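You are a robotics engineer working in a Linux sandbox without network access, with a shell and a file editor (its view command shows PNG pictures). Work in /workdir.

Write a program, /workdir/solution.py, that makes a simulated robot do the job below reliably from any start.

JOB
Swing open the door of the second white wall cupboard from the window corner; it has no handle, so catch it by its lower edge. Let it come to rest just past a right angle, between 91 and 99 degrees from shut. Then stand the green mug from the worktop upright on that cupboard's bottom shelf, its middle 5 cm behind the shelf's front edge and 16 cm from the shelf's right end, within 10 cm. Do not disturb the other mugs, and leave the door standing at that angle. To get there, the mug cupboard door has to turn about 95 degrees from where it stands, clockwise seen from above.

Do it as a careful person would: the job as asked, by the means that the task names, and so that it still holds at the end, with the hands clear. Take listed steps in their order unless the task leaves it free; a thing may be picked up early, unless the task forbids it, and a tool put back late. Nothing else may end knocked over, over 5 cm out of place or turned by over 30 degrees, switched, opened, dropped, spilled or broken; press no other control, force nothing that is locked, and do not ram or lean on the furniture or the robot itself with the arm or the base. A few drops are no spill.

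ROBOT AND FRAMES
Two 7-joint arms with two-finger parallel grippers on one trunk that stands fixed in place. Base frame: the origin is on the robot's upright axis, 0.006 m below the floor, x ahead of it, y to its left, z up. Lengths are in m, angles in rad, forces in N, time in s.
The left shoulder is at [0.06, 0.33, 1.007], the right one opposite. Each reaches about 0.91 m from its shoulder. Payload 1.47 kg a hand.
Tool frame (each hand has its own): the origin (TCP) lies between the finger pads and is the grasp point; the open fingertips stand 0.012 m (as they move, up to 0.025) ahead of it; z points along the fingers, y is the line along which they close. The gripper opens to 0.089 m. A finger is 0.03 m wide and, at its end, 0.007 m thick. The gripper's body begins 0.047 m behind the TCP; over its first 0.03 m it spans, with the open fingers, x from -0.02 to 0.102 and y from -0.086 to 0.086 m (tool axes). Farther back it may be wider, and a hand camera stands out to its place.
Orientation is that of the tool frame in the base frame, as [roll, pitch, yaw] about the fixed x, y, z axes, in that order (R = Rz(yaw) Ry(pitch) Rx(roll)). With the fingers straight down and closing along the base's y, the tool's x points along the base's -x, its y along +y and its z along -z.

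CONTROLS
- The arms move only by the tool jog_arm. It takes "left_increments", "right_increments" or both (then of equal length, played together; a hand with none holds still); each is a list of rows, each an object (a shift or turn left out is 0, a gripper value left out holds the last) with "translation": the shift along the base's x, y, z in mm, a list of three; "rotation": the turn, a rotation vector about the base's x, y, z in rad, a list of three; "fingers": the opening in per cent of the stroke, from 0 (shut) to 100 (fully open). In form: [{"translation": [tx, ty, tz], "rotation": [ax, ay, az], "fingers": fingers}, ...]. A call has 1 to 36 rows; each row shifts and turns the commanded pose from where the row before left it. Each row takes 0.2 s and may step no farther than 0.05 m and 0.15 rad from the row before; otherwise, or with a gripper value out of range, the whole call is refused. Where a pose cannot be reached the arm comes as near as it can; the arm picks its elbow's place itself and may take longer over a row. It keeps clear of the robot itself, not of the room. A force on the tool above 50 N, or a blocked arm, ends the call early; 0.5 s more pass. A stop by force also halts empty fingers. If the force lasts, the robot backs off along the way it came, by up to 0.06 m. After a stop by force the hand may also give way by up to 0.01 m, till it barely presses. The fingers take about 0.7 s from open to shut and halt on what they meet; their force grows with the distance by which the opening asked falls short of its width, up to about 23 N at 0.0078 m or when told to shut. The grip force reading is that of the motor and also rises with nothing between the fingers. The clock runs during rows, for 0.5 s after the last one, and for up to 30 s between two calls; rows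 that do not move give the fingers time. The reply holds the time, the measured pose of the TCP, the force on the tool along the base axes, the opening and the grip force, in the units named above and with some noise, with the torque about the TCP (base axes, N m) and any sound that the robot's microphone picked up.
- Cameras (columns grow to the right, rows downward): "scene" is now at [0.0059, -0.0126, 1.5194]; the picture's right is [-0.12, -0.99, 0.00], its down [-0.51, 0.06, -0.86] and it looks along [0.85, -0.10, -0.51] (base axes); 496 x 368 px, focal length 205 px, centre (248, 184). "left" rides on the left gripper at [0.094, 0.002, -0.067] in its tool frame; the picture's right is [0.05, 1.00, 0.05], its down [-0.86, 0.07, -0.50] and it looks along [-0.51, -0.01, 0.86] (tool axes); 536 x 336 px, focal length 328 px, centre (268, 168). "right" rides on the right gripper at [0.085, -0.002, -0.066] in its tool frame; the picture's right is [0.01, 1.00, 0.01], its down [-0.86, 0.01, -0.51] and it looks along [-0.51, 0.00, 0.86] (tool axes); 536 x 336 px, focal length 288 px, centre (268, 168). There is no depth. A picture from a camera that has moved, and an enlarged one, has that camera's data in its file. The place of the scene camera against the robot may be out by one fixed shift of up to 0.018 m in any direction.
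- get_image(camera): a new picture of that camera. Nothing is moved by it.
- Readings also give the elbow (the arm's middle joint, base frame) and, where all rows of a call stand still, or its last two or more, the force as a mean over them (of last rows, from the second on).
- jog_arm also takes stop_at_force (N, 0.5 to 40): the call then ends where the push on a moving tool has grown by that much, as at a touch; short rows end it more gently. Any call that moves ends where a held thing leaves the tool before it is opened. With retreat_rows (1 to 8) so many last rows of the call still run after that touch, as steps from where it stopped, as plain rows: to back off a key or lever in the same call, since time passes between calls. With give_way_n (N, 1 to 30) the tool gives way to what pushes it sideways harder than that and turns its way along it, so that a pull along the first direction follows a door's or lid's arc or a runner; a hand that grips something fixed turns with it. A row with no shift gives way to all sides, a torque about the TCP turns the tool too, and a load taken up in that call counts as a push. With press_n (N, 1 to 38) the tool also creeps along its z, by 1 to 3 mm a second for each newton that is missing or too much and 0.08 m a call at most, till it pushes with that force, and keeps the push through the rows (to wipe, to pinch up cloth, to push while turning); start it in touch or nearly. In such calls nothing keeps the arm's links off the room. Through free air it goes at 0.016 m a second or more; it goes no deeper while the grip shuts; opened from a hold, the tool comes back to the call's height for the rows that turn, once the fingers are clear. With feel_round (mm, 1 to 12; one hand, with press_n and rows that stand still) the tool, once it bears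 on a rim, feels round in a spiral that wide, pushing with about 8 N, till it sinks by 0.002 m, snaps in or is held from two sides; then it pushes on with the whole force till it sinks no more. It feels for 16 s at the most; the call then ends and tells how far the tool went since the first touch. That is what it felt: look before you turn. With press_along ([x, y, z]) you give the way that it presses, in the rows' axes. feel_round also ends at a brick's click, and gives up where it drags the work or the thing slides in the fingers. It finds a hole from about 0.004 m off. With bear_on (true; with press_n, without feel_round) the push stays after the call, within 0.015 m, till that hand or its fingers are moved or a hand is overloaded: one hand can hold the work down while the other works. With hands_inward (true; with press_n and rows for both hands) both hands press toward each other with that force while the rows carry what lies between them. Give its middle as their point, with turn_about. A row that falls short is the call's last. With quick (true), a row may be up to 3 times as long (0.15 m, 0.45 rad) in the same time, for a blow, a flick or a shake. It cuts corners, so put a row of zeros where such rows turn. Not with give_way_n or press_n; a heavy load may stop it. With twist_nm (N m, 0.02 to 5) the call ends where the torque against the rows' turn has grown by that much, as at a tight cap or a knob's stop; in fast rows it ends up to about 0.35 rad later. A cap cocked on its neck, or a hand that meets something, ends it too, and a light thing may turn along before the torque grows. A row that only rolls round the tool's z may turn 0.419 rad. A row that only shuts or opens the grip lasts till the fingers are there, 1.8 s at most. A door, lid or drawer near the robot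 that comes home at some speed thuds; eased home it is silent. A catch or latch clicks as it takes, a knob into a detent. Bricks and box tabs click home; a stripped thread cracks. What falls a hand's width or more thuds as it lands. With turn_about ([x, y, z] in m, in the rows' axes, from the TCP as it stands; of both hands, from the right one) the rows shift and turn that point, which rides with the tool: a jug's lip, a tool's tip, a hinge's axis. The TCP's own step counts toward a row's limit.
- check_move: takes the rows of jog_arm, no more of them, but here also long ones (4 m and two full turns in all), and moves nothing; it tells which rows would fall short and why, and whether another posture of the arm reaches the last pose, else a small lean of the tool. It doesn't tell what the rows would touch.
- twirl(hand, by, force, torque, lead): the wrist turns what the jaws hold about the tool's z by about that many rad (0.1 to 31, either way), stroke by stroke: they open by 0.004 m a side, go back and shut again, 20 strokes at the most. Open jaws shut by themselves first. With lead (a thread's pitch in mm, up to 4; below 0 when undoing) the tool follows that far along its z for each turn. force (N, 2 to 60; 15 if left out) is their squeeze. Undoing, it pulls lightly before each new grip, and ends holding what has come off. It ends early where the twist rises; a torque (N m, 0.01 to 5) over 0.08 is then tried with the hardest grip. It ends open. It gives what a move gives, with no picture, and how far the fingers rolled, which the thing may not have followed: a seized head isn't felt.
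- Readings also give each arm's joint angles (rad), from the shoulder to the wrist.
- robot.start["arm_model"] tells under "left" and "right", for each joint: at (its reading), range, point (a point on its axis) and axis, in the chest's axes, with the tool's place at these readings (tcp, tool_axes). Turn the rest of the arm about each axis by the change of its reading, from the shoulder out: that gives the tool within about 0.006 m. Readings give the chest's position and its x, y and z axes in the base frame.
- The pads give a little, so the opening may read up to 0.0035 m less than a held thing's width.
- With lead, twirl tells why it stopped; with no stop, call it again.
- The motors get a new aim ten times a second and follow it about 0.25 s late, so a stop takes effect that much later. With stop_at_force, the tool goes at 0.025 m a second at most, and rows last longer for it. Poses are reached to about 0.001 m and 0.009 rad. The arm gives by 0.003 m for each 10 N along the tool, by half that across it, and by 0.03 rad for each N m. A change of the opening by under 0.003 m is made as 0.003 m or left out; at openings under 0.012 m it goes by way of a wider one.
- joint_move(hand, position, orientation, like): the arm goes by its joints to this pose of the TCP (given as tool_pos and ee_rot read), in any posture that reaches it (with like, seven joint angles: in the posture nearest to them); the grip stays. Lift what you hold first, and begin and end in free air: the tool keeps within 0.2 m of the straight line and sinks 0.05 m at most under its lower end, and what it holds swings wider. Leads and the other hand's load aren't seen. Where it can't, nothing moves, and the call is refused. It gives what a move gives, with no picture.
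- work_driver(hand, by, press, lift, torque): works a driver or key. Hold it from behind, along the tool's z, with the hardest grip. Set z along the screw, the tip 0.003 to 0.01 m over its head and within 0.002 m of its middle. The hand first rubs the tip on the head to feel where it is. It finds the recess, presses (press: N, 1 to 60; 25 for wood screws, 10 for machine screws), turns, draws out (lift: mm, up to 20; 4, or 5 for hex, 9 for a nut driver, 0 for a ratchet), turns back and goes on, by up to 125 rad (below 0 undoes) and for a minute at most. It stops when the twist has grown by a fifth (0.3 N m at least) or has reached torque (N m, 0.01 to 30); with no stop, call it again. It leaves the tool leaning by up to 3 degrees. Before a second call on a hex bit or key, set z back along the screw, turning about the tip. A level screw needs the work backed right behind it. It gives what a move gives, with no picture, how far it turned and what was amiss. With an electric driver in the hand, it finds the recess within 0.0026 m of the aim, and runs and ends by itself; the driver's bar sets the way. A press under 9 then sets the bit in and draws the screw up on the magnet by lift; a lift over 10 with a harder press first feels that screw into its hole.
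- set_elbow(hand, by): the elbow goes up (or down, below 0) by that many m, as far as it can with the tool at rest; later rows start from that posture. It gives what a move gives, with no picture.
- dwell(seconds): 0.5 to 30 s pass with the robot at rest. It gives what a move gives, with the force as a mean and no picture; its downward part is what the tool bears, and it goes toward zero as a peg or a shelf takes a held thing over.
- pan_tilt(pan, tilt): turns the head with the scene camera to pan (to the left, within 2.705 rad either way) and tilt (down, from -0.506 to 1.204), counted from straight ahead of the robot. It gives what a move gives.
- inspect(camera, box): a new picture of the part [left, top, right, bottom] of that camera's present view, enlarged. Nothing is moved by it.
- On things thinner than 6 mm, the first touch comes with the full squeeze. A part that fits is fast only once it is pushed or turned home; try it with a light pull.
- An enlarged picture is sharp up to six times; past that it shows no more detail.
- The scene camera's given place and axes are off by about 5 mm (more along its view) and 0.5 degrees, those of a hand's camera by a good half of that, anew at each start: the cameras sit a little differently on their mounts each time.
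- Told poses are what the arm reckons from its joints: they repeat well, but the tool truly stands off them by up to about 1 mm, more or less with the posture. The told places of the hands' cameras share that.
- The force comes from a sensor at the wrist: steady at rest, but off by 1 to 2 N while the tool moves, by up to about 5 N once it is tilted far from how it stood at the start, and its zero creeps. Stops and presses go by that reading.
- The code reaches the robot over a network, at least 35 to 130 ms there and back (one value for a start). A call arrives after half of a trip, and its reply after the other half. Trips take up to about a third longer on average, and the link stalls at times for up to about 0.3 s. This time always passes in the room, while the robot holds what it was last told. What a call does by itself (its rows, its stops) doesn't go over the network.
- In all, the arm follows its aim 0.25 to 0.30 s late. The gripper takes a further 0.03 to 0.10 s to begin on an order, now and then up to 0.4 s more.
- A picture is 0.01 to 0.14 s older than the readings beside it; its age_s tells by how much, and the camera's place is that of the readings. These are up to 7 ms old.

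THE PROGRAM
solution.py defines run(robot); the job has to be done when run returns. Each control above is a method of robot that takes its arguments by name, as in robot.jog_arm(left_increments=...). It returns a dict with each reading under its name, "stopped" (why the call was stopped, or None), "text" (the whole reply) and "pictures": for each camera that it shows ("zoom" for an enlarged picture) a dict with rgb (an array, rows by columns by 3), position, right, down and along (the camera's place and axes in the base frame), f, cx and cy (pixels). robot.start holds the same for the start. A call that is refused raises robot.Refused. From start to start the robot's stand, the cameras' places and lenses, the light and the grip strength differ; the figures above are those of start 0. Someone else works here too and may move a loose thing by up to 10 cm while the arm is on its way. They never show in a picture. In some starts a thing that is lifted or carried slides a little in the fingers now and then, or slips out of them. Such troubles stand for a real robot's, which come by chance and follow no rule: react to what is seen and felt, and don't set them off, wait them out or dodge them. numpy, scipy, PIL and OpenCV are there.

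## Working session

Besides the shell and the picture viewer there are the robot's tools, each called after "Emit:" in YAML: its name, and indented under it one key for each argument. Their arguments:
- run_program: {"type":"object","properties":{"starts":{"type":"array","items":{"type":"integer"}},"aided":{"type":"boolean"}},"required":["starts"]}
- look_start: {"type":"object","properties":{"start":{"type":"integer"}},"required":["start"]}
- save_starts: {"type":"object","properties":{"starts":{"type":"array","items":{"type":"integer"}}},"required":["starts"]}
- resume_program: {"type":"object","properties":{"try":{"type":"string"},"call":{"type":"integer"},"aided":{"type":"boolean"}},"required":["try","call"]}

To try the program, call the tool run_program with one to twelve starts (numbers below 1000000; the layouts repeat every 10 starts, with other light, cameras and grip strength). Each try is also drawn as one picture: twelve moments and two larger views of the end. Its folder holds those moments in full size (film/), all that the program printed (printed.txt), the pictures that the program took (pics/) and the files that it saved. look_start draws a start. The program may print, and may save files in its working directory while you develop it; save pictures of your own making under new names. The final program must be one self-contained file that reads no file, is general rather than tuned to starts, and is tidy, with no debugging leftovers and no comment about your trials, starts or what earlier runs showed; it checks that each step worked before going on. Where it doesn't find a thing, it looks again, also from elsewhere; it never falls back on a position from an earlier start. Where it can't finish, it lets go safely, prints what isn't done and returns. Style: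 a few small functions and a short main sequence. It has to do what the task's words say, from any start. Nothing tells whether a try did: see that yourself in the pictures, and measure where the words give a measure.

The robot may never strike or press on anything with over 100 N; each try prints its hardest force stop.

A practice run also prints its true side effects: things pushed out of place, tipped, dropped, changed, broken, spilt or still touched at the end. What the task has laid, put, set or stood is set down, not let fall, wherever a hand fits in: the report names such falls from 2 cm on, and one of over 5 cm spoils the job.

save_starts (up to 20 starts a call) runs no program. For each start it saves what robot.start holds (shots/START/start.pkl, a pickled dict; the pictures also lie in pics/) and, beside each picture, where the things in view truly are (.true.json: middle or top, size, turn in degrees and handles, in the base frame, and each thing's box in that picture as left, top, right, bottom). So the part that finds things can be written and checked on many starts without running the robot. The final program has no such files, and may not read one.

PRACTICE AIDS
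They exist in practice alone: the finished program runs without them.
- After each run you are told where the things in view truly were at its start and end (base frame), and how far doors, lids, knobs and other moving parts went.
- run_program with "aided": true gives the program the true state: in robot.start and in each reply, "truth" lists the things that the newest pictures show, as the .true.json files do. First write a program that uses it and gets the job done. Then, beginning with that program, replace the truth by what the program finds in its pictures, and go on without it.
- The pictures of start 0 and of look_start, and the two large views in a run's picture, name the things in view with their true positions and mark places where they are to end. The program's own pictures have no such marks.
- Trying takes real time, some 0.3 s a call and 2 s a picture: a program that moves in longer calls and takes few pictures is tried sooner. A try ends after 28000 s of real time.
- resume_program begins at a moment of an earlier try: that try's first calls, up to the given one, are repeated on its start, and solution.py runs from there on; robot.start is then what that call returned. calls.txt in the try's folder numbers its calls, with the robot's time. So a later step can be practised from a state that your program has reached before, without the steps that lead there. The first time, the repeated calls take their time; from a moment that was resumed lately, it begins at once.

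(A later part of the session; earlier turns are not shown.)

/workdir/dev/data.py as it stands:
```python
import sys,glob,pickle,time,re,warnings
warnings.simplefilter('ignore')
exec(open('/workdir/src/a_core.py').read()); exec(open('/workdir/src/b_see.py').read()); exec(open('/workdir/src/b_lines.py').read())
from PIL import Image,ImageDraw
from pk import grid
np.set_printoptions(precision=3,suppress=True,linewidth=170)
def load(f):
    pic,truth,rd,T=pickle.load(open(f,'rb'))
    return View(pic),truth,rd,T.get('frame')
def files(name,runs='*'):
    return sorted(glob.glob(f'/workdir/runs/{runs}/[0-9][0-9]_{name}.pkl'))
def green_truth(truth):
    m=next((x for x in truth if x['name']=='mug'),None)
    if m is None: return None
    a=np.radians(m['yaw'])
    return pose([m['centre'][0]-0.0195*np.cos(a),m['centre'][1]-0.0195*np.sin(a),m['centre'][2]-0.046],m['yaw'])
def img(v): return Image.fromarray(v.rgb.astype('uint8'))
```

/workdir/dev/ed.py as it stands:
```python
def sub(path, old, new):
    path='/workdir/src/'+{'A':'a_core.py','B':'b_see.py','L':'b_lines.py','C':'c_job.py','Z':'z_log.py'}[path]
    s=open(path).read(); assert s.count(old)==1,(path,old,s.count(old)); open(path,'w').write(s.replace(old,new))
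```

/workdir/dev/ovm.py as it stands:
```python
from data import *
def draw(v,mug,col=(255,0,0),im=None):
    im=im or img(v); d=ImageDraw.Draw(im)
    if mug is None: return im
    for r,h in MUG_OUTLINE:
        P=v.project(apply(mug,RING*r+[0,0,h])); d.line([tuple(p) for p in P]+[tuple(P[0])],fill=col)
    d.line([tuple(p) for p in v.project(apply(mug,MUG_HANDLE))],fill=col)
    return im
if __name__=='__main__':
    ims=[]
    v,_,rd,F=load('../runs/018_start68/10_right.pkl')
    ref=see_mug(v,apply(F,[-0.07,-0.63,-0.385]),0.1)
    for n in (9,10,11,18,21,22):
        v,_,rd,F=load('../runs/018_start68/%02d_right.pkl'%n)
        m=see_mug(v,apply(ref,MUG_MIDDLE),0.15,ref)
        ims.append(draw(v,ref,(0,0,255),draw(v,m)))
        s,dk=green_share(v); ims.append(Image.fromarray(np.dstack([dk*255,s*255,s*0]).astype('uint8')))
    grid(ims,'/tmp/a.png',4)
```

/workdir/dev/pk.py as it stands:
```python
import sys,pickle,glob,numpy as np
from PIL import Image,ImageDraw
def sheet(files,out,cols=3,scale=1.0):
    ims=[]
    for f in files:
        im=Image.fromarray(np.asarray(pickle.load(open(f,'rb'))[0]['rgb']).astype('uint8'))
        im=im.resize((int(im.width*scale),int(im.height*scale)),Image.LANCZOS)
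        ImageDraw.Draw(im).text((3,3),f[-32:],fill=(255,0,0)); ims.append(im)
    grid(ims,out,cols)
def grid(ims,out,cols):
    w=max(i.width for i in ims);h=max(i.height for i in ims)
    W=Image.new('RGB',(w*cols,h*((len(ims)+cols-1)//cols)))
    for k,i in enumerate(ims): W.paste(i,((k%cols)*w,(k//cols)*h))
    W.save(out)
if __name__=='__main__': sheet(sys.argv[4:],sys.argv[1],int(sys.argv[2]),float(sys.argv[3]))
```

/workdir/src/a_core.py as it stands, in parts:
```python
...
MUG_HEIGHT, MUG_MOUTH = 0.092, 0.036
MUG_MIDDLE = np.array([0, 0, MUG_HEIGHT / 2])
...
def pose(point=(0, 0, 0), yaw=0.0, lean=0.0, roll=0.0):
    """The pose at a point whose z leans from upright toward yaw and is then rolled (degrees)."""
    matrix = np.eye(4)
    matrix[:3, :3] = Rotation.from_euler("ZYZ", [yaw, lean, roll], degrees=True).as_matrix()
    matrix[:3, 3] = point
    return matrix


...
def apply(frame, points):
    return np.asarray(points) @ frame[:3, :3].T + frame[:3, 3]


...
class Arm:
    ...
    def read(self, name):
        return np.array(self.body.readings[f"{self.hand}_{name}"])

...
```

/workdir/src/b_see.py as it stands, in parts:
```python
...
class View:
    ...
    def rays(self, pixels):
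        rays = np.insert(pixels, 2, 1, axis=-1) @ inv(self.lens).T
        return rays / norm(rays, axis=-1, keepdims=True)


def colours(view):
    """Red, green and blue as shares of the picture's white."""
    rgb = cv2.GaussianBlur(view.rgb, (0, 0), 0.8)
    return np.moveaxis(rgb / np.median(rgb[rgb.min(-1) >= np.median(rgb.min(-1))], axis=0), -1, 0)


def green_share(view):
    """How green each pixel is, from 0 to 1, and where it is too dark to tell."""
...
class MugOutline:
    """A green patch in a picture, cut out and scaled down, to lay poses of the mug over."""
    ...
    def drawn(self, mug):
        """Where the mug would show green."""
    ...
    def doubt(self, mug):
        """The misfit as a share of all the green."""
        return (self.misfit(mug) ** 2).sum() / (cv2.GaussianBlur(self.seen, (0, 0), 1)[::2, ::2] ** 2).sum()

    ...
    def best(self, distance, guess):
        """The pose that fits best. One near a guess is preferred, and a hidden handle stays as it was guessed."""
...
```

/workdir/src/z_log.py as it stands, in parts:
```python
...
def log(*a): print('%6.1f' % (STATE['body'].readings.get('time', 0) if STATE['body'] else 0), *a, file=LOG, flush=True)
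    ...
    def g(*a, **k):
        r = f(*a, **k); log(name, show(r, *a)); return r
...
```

View /workdir/runs/037_start106/film.png

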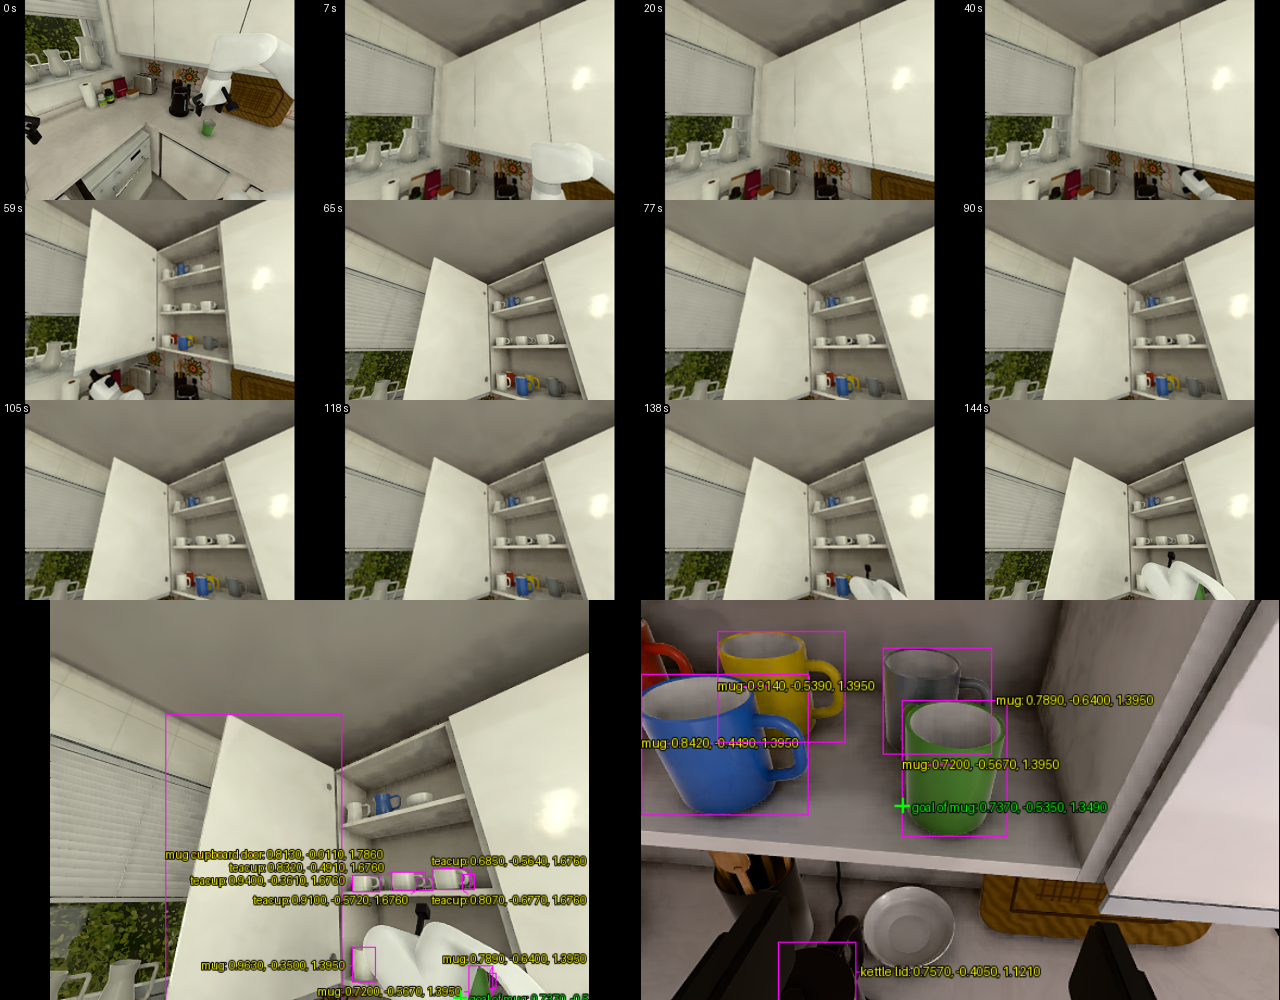

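Emit:
run_program:
  starts: [2310,4421,5532,7643,8754,9865,11976,13087,24198,35209,46310,57426]

```text
start 2310: the program ran to its end; ended at 147 s after 61 calls; force stops 0; side effects: none; picture: runs/038_start2310/film.png
truly, at the start (base frame, m): mug cupboard door middle [0.828, -0.242, 1.796], turned to 0.0 degrees (shut 0.0, open 100.0); mug middle [0.565, -0.387, 0.962], turned -40.0 degrees
truly, at the end (base frame, m): mug cupboard door middle [0.793, 0.162, 1.796], turned to 94.0 degrees (shut 0.0, open 100.0); mug middle [0.81, -0.395, 1.405], turned 18.0 degrees; teacup middle [0.779, -0.429, 1.686], turned -101.0 degrees; mug middle [0.908, -0.259, 1.405], turned -129.0 degrees; teacup middle [0.864, -0.319, 1.686], turned -89.0 degrees; mug middle [0.892, -0.457, 1.405], turned -131.0 degrees; mug middle [0.995, -0.334, 1.405], turned -128.0 degrees; kettle lid middle [0.816, -0.232, 1.131], turned to -0.0 degrees (shut 0.0, open 82.0); teacup middle [0.91, -0.483, 1.686], turned -131.0 degrees; teacup middle [0.99, -0.32, 1.686], turned -159.0 degrees; mug middle [1.007, -0.139, 1.405], turned -130.0 degrees
truly, parts that move: mug cupboard door turns from 0 (shut) to 100 (open) degrees: 0 at the start, 0 to 94 on the way, 94 at the end; kettle lid turns from 0 (shut) to 82 (open) degrees: -0 at the start, -0 to -0 on the way, -0 at the end; kettle switch turns from 0 (shut) to 14 (open) degrees: 0 at the start, 0 to 0 on the way, 0 at the end; plate cupboard door turns from 0 (shut) to 100 (open) degrees: 0 at the start, 0 to 0 on the way, 0 at the end; dishwasher start button slides from 0 (shut) to 2 (open) mm: -0 at the start, -0 to -0 on the way, -0 at the end
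Done: the mug stands on the shelf and the door at 94 degrees.

start 4421: the program ran to its end; ended at 135 s after 61 calls; force stops 0; side effects: none; picture: runs/038_start4421/film.png
truly, at the start (base frame, m): mug cupboard door middle [0.386, -0.839, 1.784], turned to 0.0 degrees (shut 0.0, open 100.0); mug middle [0.105, -0.73, 0.95], turned -90.0 degrees
truly, at the end (base frame, m): mug cupboard door middle [0.673, -0.553, 1.784], turned to 94.0 degrees (shut 0.0, open 100.0); mug middle [0.302, -0.917, 1.393], turned -20.0 degrees; teacup middle [0.228, -0.936, 1.674], turned -148.0 degrees; mug middle [0.424, -0.912, 1.393], turned -179.0 degrees; teacup middle [0.369, -0.912, 1.674], turned 137.0 degrees; mug middle [0.262, -1.027, 1.393], turned 179.0 degrees; mug middle [0.422, -1.027, 1.393], turned -178.0 degrees; mug middle [0.58, -0.911, 1.393], turned -180.0 degrees; kettle lid middle [0.386, -0.824, 1.119], turned to -0.0 degrees (shut 0.0, open 82.0); teacup middle [0.556, -0.927, 1.674], turned 158.0 degrees; teacup middle [0.219, -1.073, 1.674], turned 142.0 degrees
truly, parts that move: mug cupboard door turns from 0 (shut) to 100 (open) degrees: 0 at the start, 0 to 94 on the way, 94 at the end; kettle lid turns from 0 (shut) to 82 (open) degrees: -0 at the start, -0 to -0 on the way, -0 at the end; kettle switch turns from 0 (shut) to 14 (open) degrees: 0 at the start, 0 to 0 on the way, 0 at the end
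Done: the mug stands on the shelf and the door at 95 degrees.

start 5532: the program ran to its end; ended at 132 s after 61 calls; force stops 0; side effects: none; picture: runs/038_start5532/film.png
truly, at the start (base frame, m): mug cupboard door middle [0.423, -0.829, 1.797], turned to 0.0 degrees (shut 0.0, open 100.0); mug middle [0.138, -0.734, 0.964], turned -87.0 degrees
truly, at the end (base frame, m): mug cupboard door middle [0.699, -0.529, 1.797], turned to 94.7 degrees (shut 0.0, open 100.0); mug middle [0.35, -0.912, 1.407], turned -30.0 degrees; mug middle [0.465, -0.899, 1.407], turned -176.0 degrees; teacup middle [0.311, -0.91, 1.688], turned -178.0 degrees; teacup middle [0.448, -0.887, 1.688], turned 169.0 degrees; mug middle [0.309, -1.022, 1.407], turned -178.0 degrees; mug middle [0.469, -1.014, 1.407], turned -175.0 degrees; teacup middle [0.278, -1.018, 1.688], turned 179.0 degrees; mug middle [0.62, -0.89, 1.407], turned -177.0 degrees; kettle lid middle [0.422, -0.814, 1.133], turned to -0.0 degrees (shut 0.0, open 82.0); teacup middle [0.411, -1.019, 1.688], turned 128.0 degrees; teacup middle [0.596, -0.899, 1.688], turned -164.0 degrees
truly, parts that move: mug cupboard door turns from 0 (shut) to 100 (open) degrees: 0 at the start, 0 to 94.7 on the way, 94.7 at the end; kettle lid turns from 0 (shut) to 82 (open) degrees: -0 at the start, -0 to -0 on the way, -0 at the end; kettle switch turns from 0 (shut) to 14 (open) degrees: 0 at the start, 0 to 0 on the way, 0 at the end
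Done: the mug stands on the shelf and the door at 96 degrees.

start 7643: the program ran to its end; ended at 160 s after 72 calls; force stops 0; side effects: none; picture: runs/038_start7643/film.png
truly, at the start (base frame, m): mug cupboard door middle [0.812, -0.327, 1.794], turned to 0.0 degrees (shut 0.0, open 100.0); mug middle [0.534, -0.444, 0.96], turned -46.0 degrees
truly, at the end (base frame, m): mug cupboard door middle [0.822, 0.081, 1.794], turned to 94.9 degrees (shut 0.0, open 100.0); mug middle [0.798, -0.437, 1.403], turned 22.0 degrees; teacup middle [0.726, -0.489, 1.684], turned -155.0 degrees; mug middle [0.889, -0.353, 1.403], turned -135.0 degrees; teacup middle [0.882, -0.38, 1.684], turned -126.0 degrees; mug middle [0.853, -0.548, 1.403], turned -137.0 degrees; mug middle [0.968, -0.436, 1.403], turned -134.0 degrees; kettle lid middle [0.801, -0.316, 1.129], turned to -0.0 degrees (shut 0.0, open 82.0); teacup middle [0.914, -0.528, 1.684], turned -99.0 degrees; mug middle [1.0, -0.244, 1.403], turned -136.0 degrees; teacup middle [0.989, -0.251, 1.684], turned -150.0 degrees
truly, parts that move: mug cupboard door turns from 0 (shut) to 100 (open) degrees: 0 at the start, 0 to 94.9 on the way, 94.9 at the end; kettle lid turns from 0 (shut) to 82 (open) degrees: -0 at the start, -0 to -0 on the way, -0 at the end; kettle switch turns from 0 (shut) to 14 (open) degrees: 0 at the start, 0 to 0 on the way, 0 at the end; dishwasher start button slides from 0 (shut) to 2 (open) mm: -0 at the start, -0 to -0 on the way, -0 at the end
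Done: the mug stands on the shelf and the door at 94 degrees.

start 8754: the program ran to its end; ended at 220 s after 121 calls; force stops 0; side effects: none; picture: runs/038_start8754/film.png
truly, at the start (base frame, m): mug cupboard door middle [0.441, -0.833, 1.792], turned to 0.0 degrees (shut 0.0, open 100.0); mug middle [0.154, -0.742, 0.958], turned -86.0 degrees
truly, at the end (base frame, m): mug cupboard door middle [0.714, -0.529, 1.792], turned to 94.9 degrees (shut 0.0, open 100.0); mug middle [0.363, -0.922, 1.401], turned -31.0 degrees; teacup middle [0.287, -0.912, 1.682], turned -165.0 degrees; mug middle [0.484, -0.902, 1.401], turned -175.0 degrees; teacup middle [0.474, -0.904, 1.682], turned -178.0 degrees; mug middle [0.33, -1.028, 1.401], turned -177.0 degrees; mug middle [0.49, -1.017, 1.401], turned -175.0 degrees; mug middle [0.639, -0.891, 1.401], turned -176.0 degrees; teacup middle [0.468, -1.021, 1.682], turned 129.0 degrees; teacup middle [0.637, -0.894, 1.682], turned -174.0 degrees; kettle lid middle [0.44, -0.817, 1.127], turned to -0.0 degrees (shut 0.0, open 82.0)
truly, parts that move: mug cupboard door turns from 0 (shut) to 100 (open) degrees: 0 at the start, 0 to 94.9 on the way, 94.9 at the end; kettle lid turns from 0 (shut) to 82 (open) degrees: -0 at the start, -0 to -0 on the way, -0 at the end; kettle switch turns from 0 (shut) to 14 (open) degrees: 0 at the start, 0 to 0 on the way, 0 at the end
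Done: the mug stands on the shelf and the door at 95 degrees.

start 9865: the program ran to its end; ended at 130 s after 61 calls; force stops 0; side effects: none; picture: runs/038_start9865/film.png
truly, at the start (base frame, m): mug cupboard door middle [0.43, -0.728, 1.781], turned to 0.0 degrees (shut 0.0, open 100.0); mug middle [0.141, -0.643, 0.947], turned -85.0 degrees; kettle lid middle [0.428, -0.713, 1.116], turned to -0.0 degrees (shut 0.0, open 82.0)
truly, at the end (base frame, m): mug cupboard door middle [0.699, -0.419, 1.781], turned to 95.5 degrees (shut 0.0, open 100.0); mug middle [0.35, -0.824, 1.39], turned -29.0 degrees; teacup middle [0.272, -0.817, 1.671], turned -149.0 degrees; mug middle [0.474, -0.797, 1.39], turned -174.0 degrees; teacup middle [0.449, -0.8, 1.671], turned 163.0 degrees; mug middle [0.322, -0.925, 1.39], turned -176.0 degrees; mug middle [0.482, -0.912, 1.39], turned -173.0 degrees; teacup middle [0.379, -0.944, 1.671], turned -148.0 degrees; teacup middle [0.603, -0.786, 1.671], turned -157.0 degrees; mug middle [0.629, -0.783, 1.39], turned -175.0 degrees; kettle lid middle [0.428, -0.713, 1.116], turned to -0.0 degrees (shut 0.0, open 82.0); teacup middle [0.516, -0.965, 1.671], turned -137.0 degrees
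truly, parts that move: mug cupboard door turns from 0 (shut) to 100 (open) degrees: 0 at the start, 0 to 95.5 on the way, 95.5 at the end; kettle lid turns from 0 (shut) to 82 (open) degrees: -0 at the start, -0 to -0 on the way, -0 at the end; kettle switch turns from 0 (shut) to 14 (open) degrees: 0 at the start, 0 to 0 on the way, 0 at the end
Done: the mug stands on the shelf and the door at 96 degrees.

start 11976: the program ran to its end; ended at 157 s after 71 calls; force stops 0; side effects: none; picture: runs/038_start11976/film.png
truly, at the start (base frame, m): mug cupboard door middle [0.767, -0.417, 1.786], turned to 0.0 degrees (shut 0.0, open 100.0); mug middle [0.481, -0.509, 0.952], turned -51.0 degrees
truly, at the end (base frame, m): mug cupboard door middle [0.814, -0.01, 1.786], turned to 95.2 degrees (shut 0.0, open 100.0); mug middle [0.752, -0.544, 1.395], turned -15.0 degrees; teacup middle [0.685, -0.564, 1.676], turned -172.0 degrees; mug middle [0.842, -0.449, 1.395], turned -140.0 degrees; teacup middle [0.832, -0.491, 1.676], turned -115.0 degrees; mug middle [0.789, -0.64, 1.395], turned -142.0 degrees; mug middle [0.914, -0.539, 1.395], turned -139.0 degrees; kettle lid middle [0.757, -0.405, 1.121], turned to -0.0 degrees (shut 0.0, open 82.0); mug middle [0.963, -0.35, 1.395], turned -141.0 degrees; teacup middle [0.807, -0.677, 1.676], turned -103.0 degrees; teacup middle [0.94, -0.361, 1.676], turned -135.0 degrees; teacup middle [0.91, -0.572, 1.676], turned -119.0 degrees
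truly, parts that move: mug cupboard door turns from 0 (shut) to 100 (open) degrees: 0 at the start, 0 to 95.2 on the way, 95.2 at the end; kettle switch turns from 0 (shut) to 14 (open) degrees: 0 at the start, 0 to 0 on the way, 0 at the end; kettle lid turns from 0 (shut) to 82 (open) degrees: -0 at the start, -0 to -0 on the way, -0 at the end; dishwasher start button slides from 0 (shut) to 2 (open) mm: -0 at the start, -0 to -0 on the way, -0 at the end
Done: the mug stands on the shelf and the door at 94 degrees.

start 13087: the program ran to its end; ended at 154 s after 71 calls; force stops 0; side effects: none; picture: runs/038_start13087/film.png
truly, at the start (base frame, m): mug cupboard door middle [0.39, -0.798, 1.793], turned to 0.0 degrees (shut 0.0, open 100.0); mug middle [0.102, -0.712, 0.96], turned -85.0 degrees
truly, at the end (base frame, m): mug cupboard door middle [0.655, -0.49, 1.793], turned to 94.2 degrees (shut 0.0, open 100.0); mug middle [0.318, -0.882, 1.403], turned -27.0 degrees; teacup middle [0.232, -0.905, 1.684], turned -136.0 degrees; mug middle [0.434, -0.867, 1.403], turned -174.0 degrees; teacup middle [0.406, -0.887, 1.684], turned -138.0 degrees; mug middle [0.281, -0.995, 1.403], turned -176.0 degrees; teacup middle [0.306, -0.995, 1.684], turned -135.0 degrees; mug middle [0.441, -0.982, 1.403], turned -174.0 degrees; mug middle [0.589, -0.854, 1.403], turned -175.0 degrees; teacup middle [0.557, -0.871, 1.684], turned 172.0 degrees; kettle lid middle [0.389, -0.783, 1.129], turned to -0.0 degrees (shut 0.0, open 82.0)
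truly, parts that move: mug cupboard door turns from 0 (shut) to 100 (open) degrees: 0 at the start, 0 to 94.2 on the way, 94.2 at the end; kettle lid turns from 0 (shut) to 82 (open) degrees: -0 at the start, -0 to -0 on the way, -0 at the end; dishwasher power button slides from 0 (shut) to 2 (open) mm: -0 at the start, -0 to -0 on the way, -0 at the end; kettle switch turns from 0 (shut) to 14 (open) degrees: 0 at the start, 0 to 0 on the way, 0 at the end
Done: the mug stands on the shelf and the door at 94 degrees.

start 24198: the program ran to its end; ended at 130 s after 61 calls; force stops 0; side effects: none; picture: runs/038_start24198/film.png
truly, at the start (base frame, m): mug cupboard door middle [0.523, -0.748, 1.796], turned to 0.0 degrees (shut 0.0, open 100.0); mug middle [0.235, -0.661, 0.963], turned -85.0 degrees
truly, at the end (base frame, m): mug cupboard door middle [0.79, -0.44, 1.796], turned to 94.8 degrees (shut 0.0, open 100.0); mug middle [0.443, -0.838, 1.406], turned -29.0 degrees; teacup middle [0.372, -0.839, 1.686], turned -162.0 degrees; mug middle [0.567, -0.817, 1.406], turned -174.0 degrees; teacup middle [0.557, -0.819, 1.686], turned -177.0 degrees; mug middle [0.414, -0.944, 1.406], turned -176.0 degrees; mug middle [0.574, -0.932, 1.406], turned -174.0 degrees; teacup middle [0.534, -0.918, 1.686], turned 139.0 degrees; teacup middle [0.398, -0.965, 1.686], turned -130.0 degrees; mug middle [0.722, -0.803, 1.406], turned -175.0 degrees; kettle lid middle [0.522, -0.732, 1.131], turned to -0.0 degrees (shut 0.0, open 82.0); teacup middle [0.707, -0.818, 1.686], turned 178.0 degrees
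truly, parts that move: mug cupboard door turns from 0 (shut) to 100 (open) degrees: 0 at the start, 0 to 94.8 on the way, 94.8 at the end; kettle lid turns from 0 (shut) to 82 (open) degrees: -0 at the start, -0 to -0 on the way, -0 at the end; kettle switch turns from 0 (shut) to 14 (open) degrees: 0 at the start, 0 to 0 on the way, 0 at the end
Done: the mug stands on the shelf and the door at 95 degrees.

start 35209: the program ran to its end; ended at 135 s after 61 calls; force stops 0; side effects: none; picture: runs/038_start35209/film.png
truly, at the start (base frame, m): mug cupboard door middle [0.347, -0.799, 1.796], turned to 0.0 degrees (shut 0.0, open 100.0); mug middle [0.065, -0.694, 0.962], turned -89.0 degrees
truly, at the end (base frame, m): mug cupboard door middle [0.632, -0.508, 1.796], turned to 94.6 degrees (shut 0.0, open 100.0); mug middle [0.267, -0.874, 1.405], turned -33.0 degrees; mug middle [0.386, -0.87, 1.405], turned -178.0 degrees; teacup middle [0.346, -0.884, 1.686], turned -133.0 degrees; teacup middle [0.185, -0.897, 1.686], turned 159.0 degrees; mug middle [0.226, -0.988, 1.405], turned -180.0 degrees; mug middle [0.386, -0.986, 1.405], turned -177.0 degrees; mug middle [0.542, -0.867, 1.405], turned -179.0 degrees; teacup middle [0.518, -0.864, 1.686], turned 170.0 degrees; kettle lid middle [0.346, -0.783, 1.131], turned to -0.0 degrees (shut 0.0, open 82.0); teacup middle [0.374, -1.016, 1.686], turned -178.0 degrees; teacup middle [0.203, -1.035, 1.686], turned 140.0 degrees
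truly, parts that move: mug cupboard door turns from 0 (shut) to 100 (open) degrees: 0 at the start, 0 to 94.6 on the way, 94.6 at the end; kettle lid turns from 0 (shut) to 82 (open) degrees: -0 at the start, -0 to -0 on the way, -0 at the end; dishwasher power button slides from 0 (shut) to 2 (open) mm: -0 at the start, -0 to -0 on the way, -0 at the end; kettle switch turns from 0 (shut) to 14 (open) degrees: 0 at the start, 0 to 0 on the way, 0 at the end
Done: the mug stands on the shelf and the door at 95 degrees.

start 46310: the program ran to its end; ended at 150 s after 65 calls; force stops 0; side effects: none; picture: runs/038_start46310/film.png
truly, at the start (base frame, m): mug cupboard door middle [0.828, -0.242, 1.796], turned to 0.0 degrees (shut 0.0, open 100.0); mug middle [0.565, -0.387, 0.962], turned -40.0 degrees
truly, at the end (base frame, m): mug cupboard door middle [0.792, 0.161, 1.796], turned to 93.7 degrees (shut 0.0, open 100.0); mug middle [0.829, -0.365, 1.405], turned -13.0 degrees; teacup middle [0.779, -0.429, 1.686], turned -101.0 degrees; mug middle [0.908, -0.259, 1.405], turned -129.0 degrees; teacup middle [0.864, -0.319, 1.686], turned -89.0 degrees; mug middle [0.892, -0.457, 1.405], turned -131.0 degrees; mug middle [0.995, -0.334, 1.405], turned -128.0 degrees; kettle lid middle [0.816, -0.232, 1.131], turned to -0.0 degrees (shut 0.0, open 82.0); teacup middle [0.91, -0.483, 1.686], turned -131.0 degrees; mug middle [1.007, -0.139, 1.405], turned -130.0 degrees; teacup middle [0.99, -0.32, 1.686], turned -159.0 degrees; teacup middle [0.984, -0.144, 1.686], turned -162.0 degrees
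truly, parts that move: mug cupboard door turns from 0 (shut) to 100 (open) degrees: 0 at the start, 0 to 93.7 on the way, 93.7 at the end; kettle lid turns from 0 (shut) to 82 (open) degrees: -0 at the start, -0 to -0 on the way, -0 at the end; kettle switch turns from 0 (shut) to 14 (open) degrees: 0 at the start, 0 to 0 on the way, 0 at the end
Done: the mug stands on the shelf and the door at 94 degrees.

start 57426: the program ran to its end; ended at 141 s after 61 calls; force stops 0; side effects: none; picture: runs/038_start57426/film.png
truly, at the start (base frame, m): mug cupboard door middle [0.767, -0.417, 1.786], turned to 0.0 degrees (shut 0.0, open 100.0); mug middle [0.481, -0.509, 0.952], turned -51.0 degrees
truly, at the end (base frame, m): mug cupboard door middle [0.813, -0.011, 1.786], turned to 95.0 degrees (shut 0.0, open 100.0); mug middle [0.748, -0.527, 1.395], turned 18.0 degrees; teacup middle [0.685, -0.564, 1.676], turned -172.0 degrees; mug middle [0.842, -0.449, 1.395], turned -140.0 degrees; teacup middle [0.832, -0.491, 1.676], turned -115.0 degrees; mug middle [0.789, -0.64, 1.395], turned -142.0 degrees; mug middle [0.914, -0.539, 1.395], turned -139.0 degrees; teacup middle [0.807, -0.677, 1.676], turned -103.0 degrees; kettle lid middle [0.757, -0.405, 1.121], turned to -0.0 degrees (shut 0.0, open 82.0); mug middle [0.963, -0.35, 1.395], turned -141.0 degrees; teacup middle [0.94, -0.361, 1.676], turned -135.0 degrees; teacup middle [0.91, -0.572, 1.676], turned -119.0 degrees
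truly, parts that move: mug cupboard door turns from 0 (shut) to 100 (open) degrees: 0 at the start, 0 to 95 on the way, 95 at the end; kettle switch turns from 0 (shut) to 14 (open) degrees: 0 at the start, 0 to 0 on the way, 0 at the end; kettle lid turns from 0 (shut) to 82 (open) degrees: -0 at the start, -0 to -0 on the way, -0 at the end
Done: the mug stands on the shelf and the door at 95 degrees.
```

```bash
cd /workdir/runs && cat > ../dev/lg.sh <<'E'
#!/bin/sh
# the mug part of a log, without the routine lines
for s in "$@"; do echo "== $s"; sed -n '/see_door/,$p' /workdir/runs/$s/log.txt | grep -v "  rest" | sed "s/stopped in row//; s/the force on the tool changed by as much as was asked; the commanded pose now/touch/; s/see_mug ('//; s/', '/ /" | cut -c1-120; done
E
chmod +x ../dev/lg.sh; ../dev/lg.sh 038_start8754; for s in 7643 11976 13087 46310; do ../dev/lg.sh 038_start$s | sed '/take_mug/q'; done
```

```text
== 038_start8754
  61.5 see_door 95.25
  63.0 plan ('right', 1.1, 1)
  73.1 pic 4 [-0.121 -0.557 -0.423] x[ 1.   -0.01 -0.02] z[ 0.02 -0.02  1.  ]')
  73.1 plan ('right', 3.9, 14)
  84.9 pic 5 [-0.121 -0.554 -0.422] x[ 1.   -0.01 -0.  ] z[ 0.   -0.02  1.  ]')
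  88.5 pic 6 [-0.068 -0.566 -0.421] x[ 1.   -0.01  0.  ] z[-0. -0.  1.]')
  90.8 close_in False
  90.8 plan ('right', 3.4, 30)
 102.4 pic 7 [-0.067 -0.566 -0.422] x[ 1.    0.01 -0.  ] z[ 0.   -0.02  1.  ]')
 106.0 pic 8 [-0.068 -0.566 -0.422] x[ 1.    0.01 -0.  ] z[ 0.   -0.01  1.  ]')
 109.8 pic 9 [-0.069 -0.566 -0.422] x[ 1.    0.02 -0.01] z[ 0.01 -0.02  1.  ]')
 109.8 close_in True
 112.0 take_mug ('hold', array([ 0.71, -0.6 , -0.37]), 'width', 0.0792, 'in [ 0.076 -0.378  0.084] x[0.37 0.   0.93] z[ 
 113.0 pic 10 [-0.075 -0.562 -0.422] x[ 1.    0.04 -0.02] z[ 0.02 -0.02  1.  ]')
 114.8 STOP  3 (right hand): touch l [ 0.5  0.9 -0.1]
 114.8 touch True [ 0.003  0.006 -0.001]
 118.0 let_go [-0.14  -0.52  -0.241] x[ 0.28 -0.26  0.92] z[ 0.72 -0.58 -0.38]
 118.0 carry [-0.14  -0.52  -0.241] x[ 0.28 -0.26  0.92] z[ 0.72 -0.58 -0.38]
 118.0 pic 11', None)
 118.8 plan ('right', 0.4, 1)
 127.6 pic 12 [-0.071 -0.565 -0.422] x[ 1.    0.03 -0.01] z[ 0.01 -0.01  1.  ]')
 127.6 plan ('right', 3.0, 30)
 139.4 pic 13 [-0.073 -0.562 -0.422] x[1.   0.03 0.  ] z[-0.   -0.02  1.  ]')
 143.1 pic 14 [-0.073 -0.562 -0.422] x[1.   0.03 0.  ] z[-0.   -0.02  1.  ]')
 146.9 pic 15 [-0.074 -0.563 -0.422] x[ 1.    0.04 -0.  ] z[ 0.   -0.01  1.  ]')
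 146.9 close_in True
 149.3 take_mug ('hold', array([ 0.71, -0.6 , -0.37]), 'width', 0.0792, 'in [ 0.076 -0.378  0.084] x[0.37 0.   0.93] z[ 
 150.3 pic 16 [-0.081 -0.558 -0.422] x[ 0.99  0.12 -0.02] z[ 0.02 -0.02  1.  ]')
 152.1 STOP  3 (right hand): touch l [ 0.1 -0.4  0. ]
 152.1 touch True [ 0.004  0.007 -0.   ]
 155.2 let_go [-0.141 -0.517 -0.242] x[ 0.28 -0.25  0.93] z[ 0.73 -0.57 -0.38]
 155.2 carry [-0.141 -0.517 -0.242] x[ 0.28 -0.25  0.93] z[ 0.73 -0.57 -0.38]
 155.2 pic 17', None)
 156.0 plan ('right', 0.4, 1)
 164.7 pic 18 [-0.079 -0.56  -0.419] x[ 0.97  0.23 -0.01] z[ 0.01 -0.    1.  ]')
 164.7 plan ('right', 2.9, 12)
 176.0 pic 19 [-0.079 -0.557 -0.422] x[ 0.99  0.1  -0.  ] z[ 0.   -0.02  1.  ]')
 179.7 pic 20 [-0.079 -0.557 -0.422] x[0.99 0.1  0.  ] z[-0.   -0.02  1.  ]')
 183.4 pic 21 [-0.08  -0.557 -0.422] x[0.99 0.12 0.  ] z[ 0.   -0.02  1.  ]')
 183.4 close_in True
 185.5 take_mug ('hold', array([ 0.53, -0.76, -0.37]), 'width', 0.0784, 'in [ 0.076 -0.378  0.084] x[0.37 0.   0.93] z[ 
 186.5 pic 22 [-0.081 -0.558 -0.393] x[ 1.   0.1 -0. ] z[ 0.01 -0.01  1.  ]')
 188.5 pic 23 [-0.139 -0.556 -0.359] x[ 1.    0.03 -0.01] z[ 0.01 -0.04  1.  ]')
 190.7 pic 24 [-0.135 -0.521 -0.27 ] x[0.96 0.26 0.  ] z[-0. -0.  1.]')
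 192.8 pic 25 [-0.132 -0.486 -0.193] x[0.9  0.44 0.  ] z[ 0.   -0.01  1.  ]')
 195.2 pic 26 [-0.129 -0.449 -0.111] x[ 0.82  0.57 -0.01] z[ 0.01 -0.    1.  ]')
 197.3 pic 27 [-0.125 -0.414 -0.031] x[0.7  0.71 0.  ] z[ 0. -0.  1.]')
 199.5 pic 28 [-0.122 -0.378  0.044] x[0.58 0.82 0.  ] z[-0.01  0.    1.  ]')
 204.8 pic 29 [-0.024 -0.379  0.049] x[ 0.57  0.82 -0.02] z[0.02 0.01 1.  ]')
 210.0 pic 30', None)
 213.8 STOP  14 (right hand): touch  [-0.2  1.1 -1.8]
 213.8 touch True [-0.001 -0.     0.009]
 218.0 let_go [-0.141 -0.382  0.184] x[0.34 0.01 0.94] z[ 0.94  0.07 -0.34]
 218.0 carry [-0.141 -0.382  0.184] x[0.34 0.01 0.94] z[ 0.94  0.07 -0.34]
 218.0 pic 31 [ 0.078 -0.378  0.023] x[ 0.57  0.82 -0.01] z[0.   0.01 1.  ]')
 219.6 see_door 95.25
== 038_start7643
  64.6 see_door 94.0
  66.3 plan ('right', 1.1, 5)
  76.1 pic 4 [-0.115 -0.556 -0.432] x[ 1.    0.02 -0.02] z[0.02 0.01 1.  ]')
  76.1 plan ('right', 16.2, 10)
  84.5 plan ('right', 10.8, 10)
  96.1 pic 5 [-0.08  -0.612 -0.43 ] x[ 1.   -0.08 -0.01] z[ 0.01 -0.    1.  ]')
  97.8 close_in False
  97.8 plan ('right', 12.4, 28)
 112.0 pic 6 [-0.08  -0.611 -0.429] x[ 1.   -0.08 -0.02] z[ 0.02 -0.01  1.  ]')
 115.8 pic 7 [-0.079 -0.611 -0.429] x[ 1.   -0.08 -0.01] z[ 0.01 -0.01  1.  ]')
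 119.7 pic 8 [-0.081 -0.611 -0.427] x[ 1.   -0.08 -0.01] z[ 0.01 -0.01  1.  ]')
 119.7 close_in True
 122.1 take_mug ('hold', array([ 0.75, -0.63, -0.22]), 'width', 0.0787, 'in [ 0.076 -0.379  0.083] x[0.2  0.11 0.97] z[ 
== 038_start11976
  63.5 see_door 94.5
  65.1 plan ('right', 1.2, 2)
  76.2 pic 4 [-0.12  -0.56  -0.424] x[ 1.   -0.08 -0.  ] z[0.   0.01 1.  ]')
  76.2 plan ('right', 31.3, 8)
  91.6 pic 5 [-0.193 -0.587 -0.426] x[ 0.98 -0.19 -0.02] z[ 0.02 -0.    1.  ]')
  93.3 close_in False
  93.3 plan ('right', 9.4, 25)
  99.9 plan ('right', 4.9, 44)
 111.1 pic 6 [-0.191 -0.586 -0.426] x[ 0.98 -0.19 -0.  ] z[0. 0. 1.]')
 114.8 pic 7 [-0.191 -0.587 -0.425] x[ 0.98 -0.19 -0.  ] z[0.   0.01 1.  ]')
 118.6 pic 8 [-0.194 -0.585 -0.424] x[ 0.98 -0.2  -0.02] z[ 0.02 -0.01  1.  ]')
 118.6 close_in True
 120.9 take_mug ('hold', array([ 0.92, -0.33, -0.22]), 'width', 0.0784, 'in [ 0.076 -0.379  0.083] x[0.22 0.06 0.97] z[ 
== 038_start13087
  62.6 see_door 93.75
  64.5 plan ('right', 1.3, 1)
  76.8 pic 4 [-0.123 -0.559 -0.424] x[ 1.   -0.03 -0.04] z[ 0.04 -0.01  1.  ]')
  76.8 plan ('right', 3.1, 12)
  89.0 pic 5 [-0.122 -0.557 -0.422] x[ 1.   -0.03 -0.  ] z[ 0.   -0.01  1.  ]')
  92.8 pic 6 [-0.171 -0.588 -0.422] x[ 0.99 -0.13 -0.02] z[ 0.02 -0.01  1.  ]')
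  95.4 close_in False
  95.4 plan ('right', 3.3, 12)
 107.0 pic 7 [-0.17  -0.587 -0.422] x[ 0.99 -0.13 -0.01] z[ 0.01 -0.01  1.  ]')
 110.8 pic 8 [-0.17  -0.587 -0.422] x[ 0.99 -0.13 -0.  ] z[ 0.   -0.01  1.  ]')
 114.9 pic 9 [-0.17  -0.584 -0.42 ] x[ 0.99 -0.14 -0.01] z[ 0.   -0.04  1.  ]')
 114.9 close_in True
 117.6 take_mug ('hold', array([ 0.53, -0.76, -0.37]), 'width', 0.0777, 'in [ 0.076 -0.378  0.084] x[0.37 0.   0.93] z[ 
== 038_start46310
  62.3 see_door 93.75
  64.0 plan ('right', 1.2, 5)
  75.0 pic 4 [-0.113 -0.555 -0.436] x[ 1.    0.03 -0.01] z[0.01 0.   1.  ]')
  75.0 plan ('right', 27.2, 4)
  88.0 plan ('right', 15.2, 58)
 102.9 pic 5 [-0.112 -0.557 -0.429] x[ 1.    0.03 -0.01] z[0.01 0.   1.  ]')
 106.5 pic 6 [-0.112 -0.557 -0.429] x[ 1.    0.03 -0.01] z[0.01 0.   1.  ]')
 110.3 pic 7 [-0.113 -0.558 -0.429] x[ 1.    0.03 -0.02] z[0.02 0.   1.  ]')
 110.3 close_in True
 112.6 take_mug ('hold', array([ 1.  , -0.  , -0.09]), 'width', 0.0768, 'in [ 0.076 -0.379  0.083] x[0.08 0.04 1.  ] z[ 
```

```bash
cd /workdir/dev && python pk.py /tmp/a.png 3 0.8 $(for n in 09 10 16 23 29 30; do echo ../runs/038_start8754/${n}_right.pkl; done); grep -c "None" ../runs/03[78]*/log.txt | grep -v ":0"; sed -n 50,70p ../runs/038_start8754/calls.txt | cut -c1-200
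```

```text
../runs/038_start2310/log.txt:1
../runs/038_start8754/log.txt:3
50 114.8 s jog_arm
51 115.8 s jog_arm
52 118.0 s jog_arm
53 118.0 s get_image
54 118.8 s jog_arm
55 121.2 s jog_arm
56 122.8 s jog_arm
57 124.4 s jog_arm
58 126.0 s jog_arm
59 127.6 s jog_arm
60 127.6 s get_image
61 132.0 s jog_arm
62 133.6 s jog_arm
63 135.2 s jog_arm
64 136.8 s jog_arm
65 138.4 s jog_arm
66 139.4 s jog_arm
67 139.4 s get_image
68 143.1 s jog_arm
69 143.1 s get_image
70 146.9 s jog_arm
```

View /tmp/a.png

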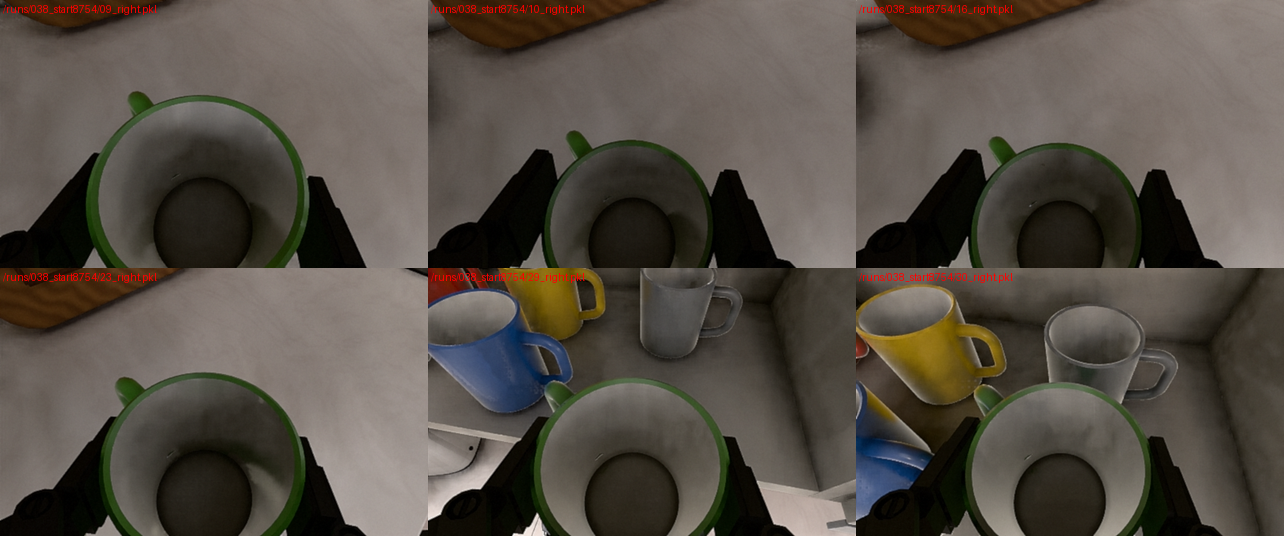

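```bash
cd /workdir/dev && grep None ../runs/038_start2310/log.txt; cat > t_a.py <<'E'
from ovm import *
ims=[]
for f in sys.argv[1:]:
    v,_,rd,F=load('../runs/%s_right.pkl'%f)
    ims.append(img(v))
    s,dk=green_share(v); ims.append(Image.fromarray(np.dstack([dk*255,s*255,s*0]).astype('uint8')))
    rgb = cv2.GaussianBlur(v.rgb, (0, 0), 0.8); print(np.median(rgb[rgb.min(-1) >= np.median(rgb.min(-1))], axis=0))
grid([i.resize((402,252)) for i in ims],'/tmp/a.png',4)
E
n=$(grep None ../runs/038_start2310/log.txt | sed "s/.*pic \([0-9]*\).*/\1/"); python t_a.py 038_start8754/29 038_start8754/30 038_start2310/$n 038_start2310/$((n-1))
```

```text
 120.1 see_mug ('pic 12', None)
[92.704 88.283 82.106]
[93.706 88.803 80.197]
[131.016 121.292 119.955]
[124.671 115.283 116.001]
```

View /tmp/a.png

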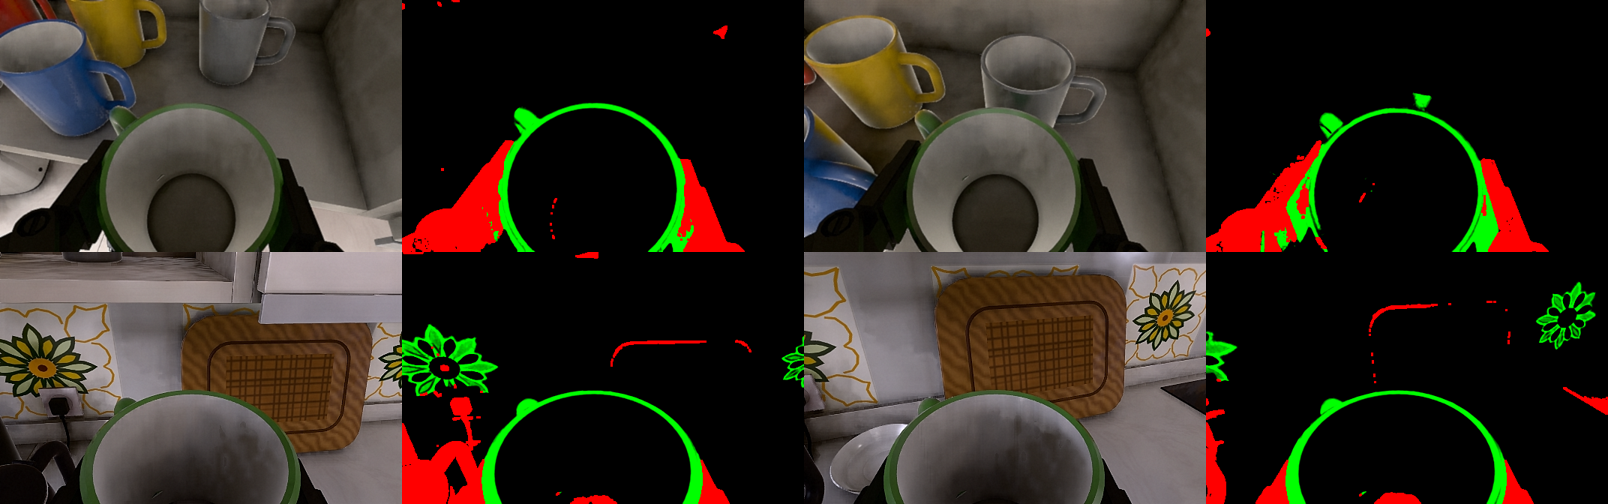

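```bash
cd /workdir/dev && cp ../src/b_see.py /tmp/b_see_037.py && python - <<'E'
from ed import sub
sub('B','''    _, _, boxes, middles = cv2.connectedComponentsWithStats(cv2.dilate(np.uint8(share > 0.5), np.ones((15, 15))))
    boxes, distance = boxes[1:] + (7, 7, -14, -14, 0), norm(near - view.eye)
    close = norm(np.cross(view.rays(middles[1:]), near - view.eye), axis=1) < reach + MUG_HEIGHT / 2
    large = boxes[:, 2:4].max(1) > 0.5 * MUG_HEIGHT * view.focal / (distance + reach / 2)
    for box in sorted(boxes[close & large], key=lambda box: -box[4])[:3]:
        outline = MugOutline(view, share, dark, box)
        mug = outline.best(distance, guess)
        if outline.doubt(mug) < 0.25 and norm(apply(mug, MUG_MIDDLE) - near) < reach:
            return mug
''','''    _, labels, boxes, middles = cv2.connectedComponentsWithStats(cv2.dilate(np.uint8(share > 0.5), np.ones((15, 15))))
    boxes, distance = boxes + (7, 7, -14, -14, 0), norm(near - view.eye)
    close = norm(np.cross(view.rays(middles), near - view.eye), axis=1) < reach + MUG_HEIGHT / 2
    large = boxes[:, 2:4].max(1) > 0.5 * MUG_HEIGHT * view.focal / (distance + reach / 2)
    for label in sorted(1 + np.flatnonzero((close & large)[1:]), key=lambda label: -boxes[label, 4])[:3]:
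        outline = MugOutline(view, share * (labels == label), dark, boxes[label])
        mug = outline.best(distance, guess)
        if outline.doubt(mug) < 0.25 and norm(apply(mug, MUG_MIDDLE) - near) < reach:
            return mug
''')
E
cat > t_all.py <<'E'
# re-fit every logged mug picture, with the logged pose as the guess
import sys,os
os.environ['OMP_NUM_THREADS']='1';os.environ['OPENBLAS_NUM_THREADS']='1'
exec(open('data.py').read()); cv2.setNumThreads(1)
def logged(pat):
    for d in sorted(glob.glob('../runs/'+pat)):
        last=None
        for l in open(d+'/log.txt'):
            m=re.search(r"see_mug \('pic (\d+)', (.*)\)",l)
            if not m: continue
            n=np.array(re.findall(r'-?\d+\.\d*',m[2]),float)
            if len(n)==0: continue
            L=pose(n[:3]); L[:3,:3]=Rotation.from_matrix(np.c_[n[3:6],np.cross(n[6:],n[3:6]),n[6:]]).as_matrix()
            yield '%s/%02d_right.pkl'%(d,int(m[1])),L
if __name__=='__main__':
    R=[]
    for f,L in logged('03[678]*'):
        v,_,rd,F=load(f); M=F@L; s,dk=green_share(v); r,g,b=colours(v)
        o=MugOutline(v,s,dk,np.array([0,0,536,336])); o.scale=1; o.corner=np.zeros(2); o.size=np.array([536,336]); o.known=np.ones((336,536),bool)
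        d=o.drawn(M); inside=(cv2.erode(d,np.ones((3,3)))>0.9)&(s>0.5); out=(cv2.dilate(d,np.ones((9,9)))<0.1)&(s>0.5)&(cv2.dilate(d,np.ones((81,81)))>0.1)
        R.append((f[8:],np.percentile(g[inside],[2,10,50]),out.sum()/inside.sum(),np.percentile(g[out],[50,90]) if out.any() else 0))
    print(len(R))
    for r in sorted(R,key=lambda r:r[1][1])[:10]: print(*r)
    print()
    for r in sorted(R,key=lambda r:-r[2])[:14]: print(*r)
E
python t_all.py
```

```text
441
038_start8754/10_right.pkl [0.219 0.236 0.421] 0.0008130081300813008 [0.461 0.534]
038_start8754/16_right.pkl [0.226 0.249 0.431] 0.0 0
038_start8754/26_right.pkl [0.203 0.288 0.524] 0.0 0
036_start80/22_right.pkl [0.256 0.294 0.491] 0.0 0
037_start104/07_right.pkl [0.297 0.323 0.435] 0.0 0
037_start104/09_right.pkl [0.314 0.326 0.432] 0.0 0
037_start104/08_right.pkl [0.305 0.342 0.447] 0.00024789291026276647 [0.292 0.292]
037_start107/08_right.pkl [0.332 0.344 0.483] 0.001076426264800861 [0.381 0.383]
038_start11976/05_right.pkl [0.267 0.346 0.408] 0.0 0
037_start104/10_right.pkl [0.331 0.347 0.452] 0.005572441742654508 [0.366 0.416]

038_start2310/13_right.pkl [0.515 0.535 0.674] 0.2772446881425634 [0.298 1.247]
037_start100/15_right.pkl [0.6   0.732 0.95 ] 0.1958779617007465 [0.155 0.175]
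037_start100/16_right.pkl [0.348 0.682 0.888] 0.1874595992243051 [0.161 0.177]
036_start13/14_right.pkl [0.511 0.582 0.668] 0.14236311239193083 [0.262 0.47 ]
038_start5532/16_right.pkl [0.528 0.726 0.879] 0.1379809681423252 [0.183 0.393]
038_start7643/14_right.pkl [0.62  0.651 0.773] 0.1375810544121793 [0.495 1.017]
038_start46310/12_right.pkl [0.626 0.635 0.74 ] 0.1339812565081569 [0.858 1.111]
038_start8754/29_right.pkl [0.25  0.41  0.762] 0.11612903225806452 [0.15  0.173]
038_start46310/13_right.pkl [0.625 0.659 0.767] 0.10854341736694678 [0.853 1.02 ]
037_start106/16_right.pkl [0.664 0.799 0.906] 0.10108782170336959 [0.316 0.38 ]
038_start35209/16_right.pkl [0.595 0.66  0.879] 0.10107108081791626 [0.172 0.195]
038_start5532/13_right.pkl [0.483 0.578 0.673] 0.09989637305699482 [0.335 1.048]
038_start13087/18_right.pkl [0.406 0.512 0.848] 0.09088785046728971 [0.15  0.163]
037_start103/15_right.pkl [0.73  0.804 0.948] 0.08732125834127741 [0.145 0.153]
```

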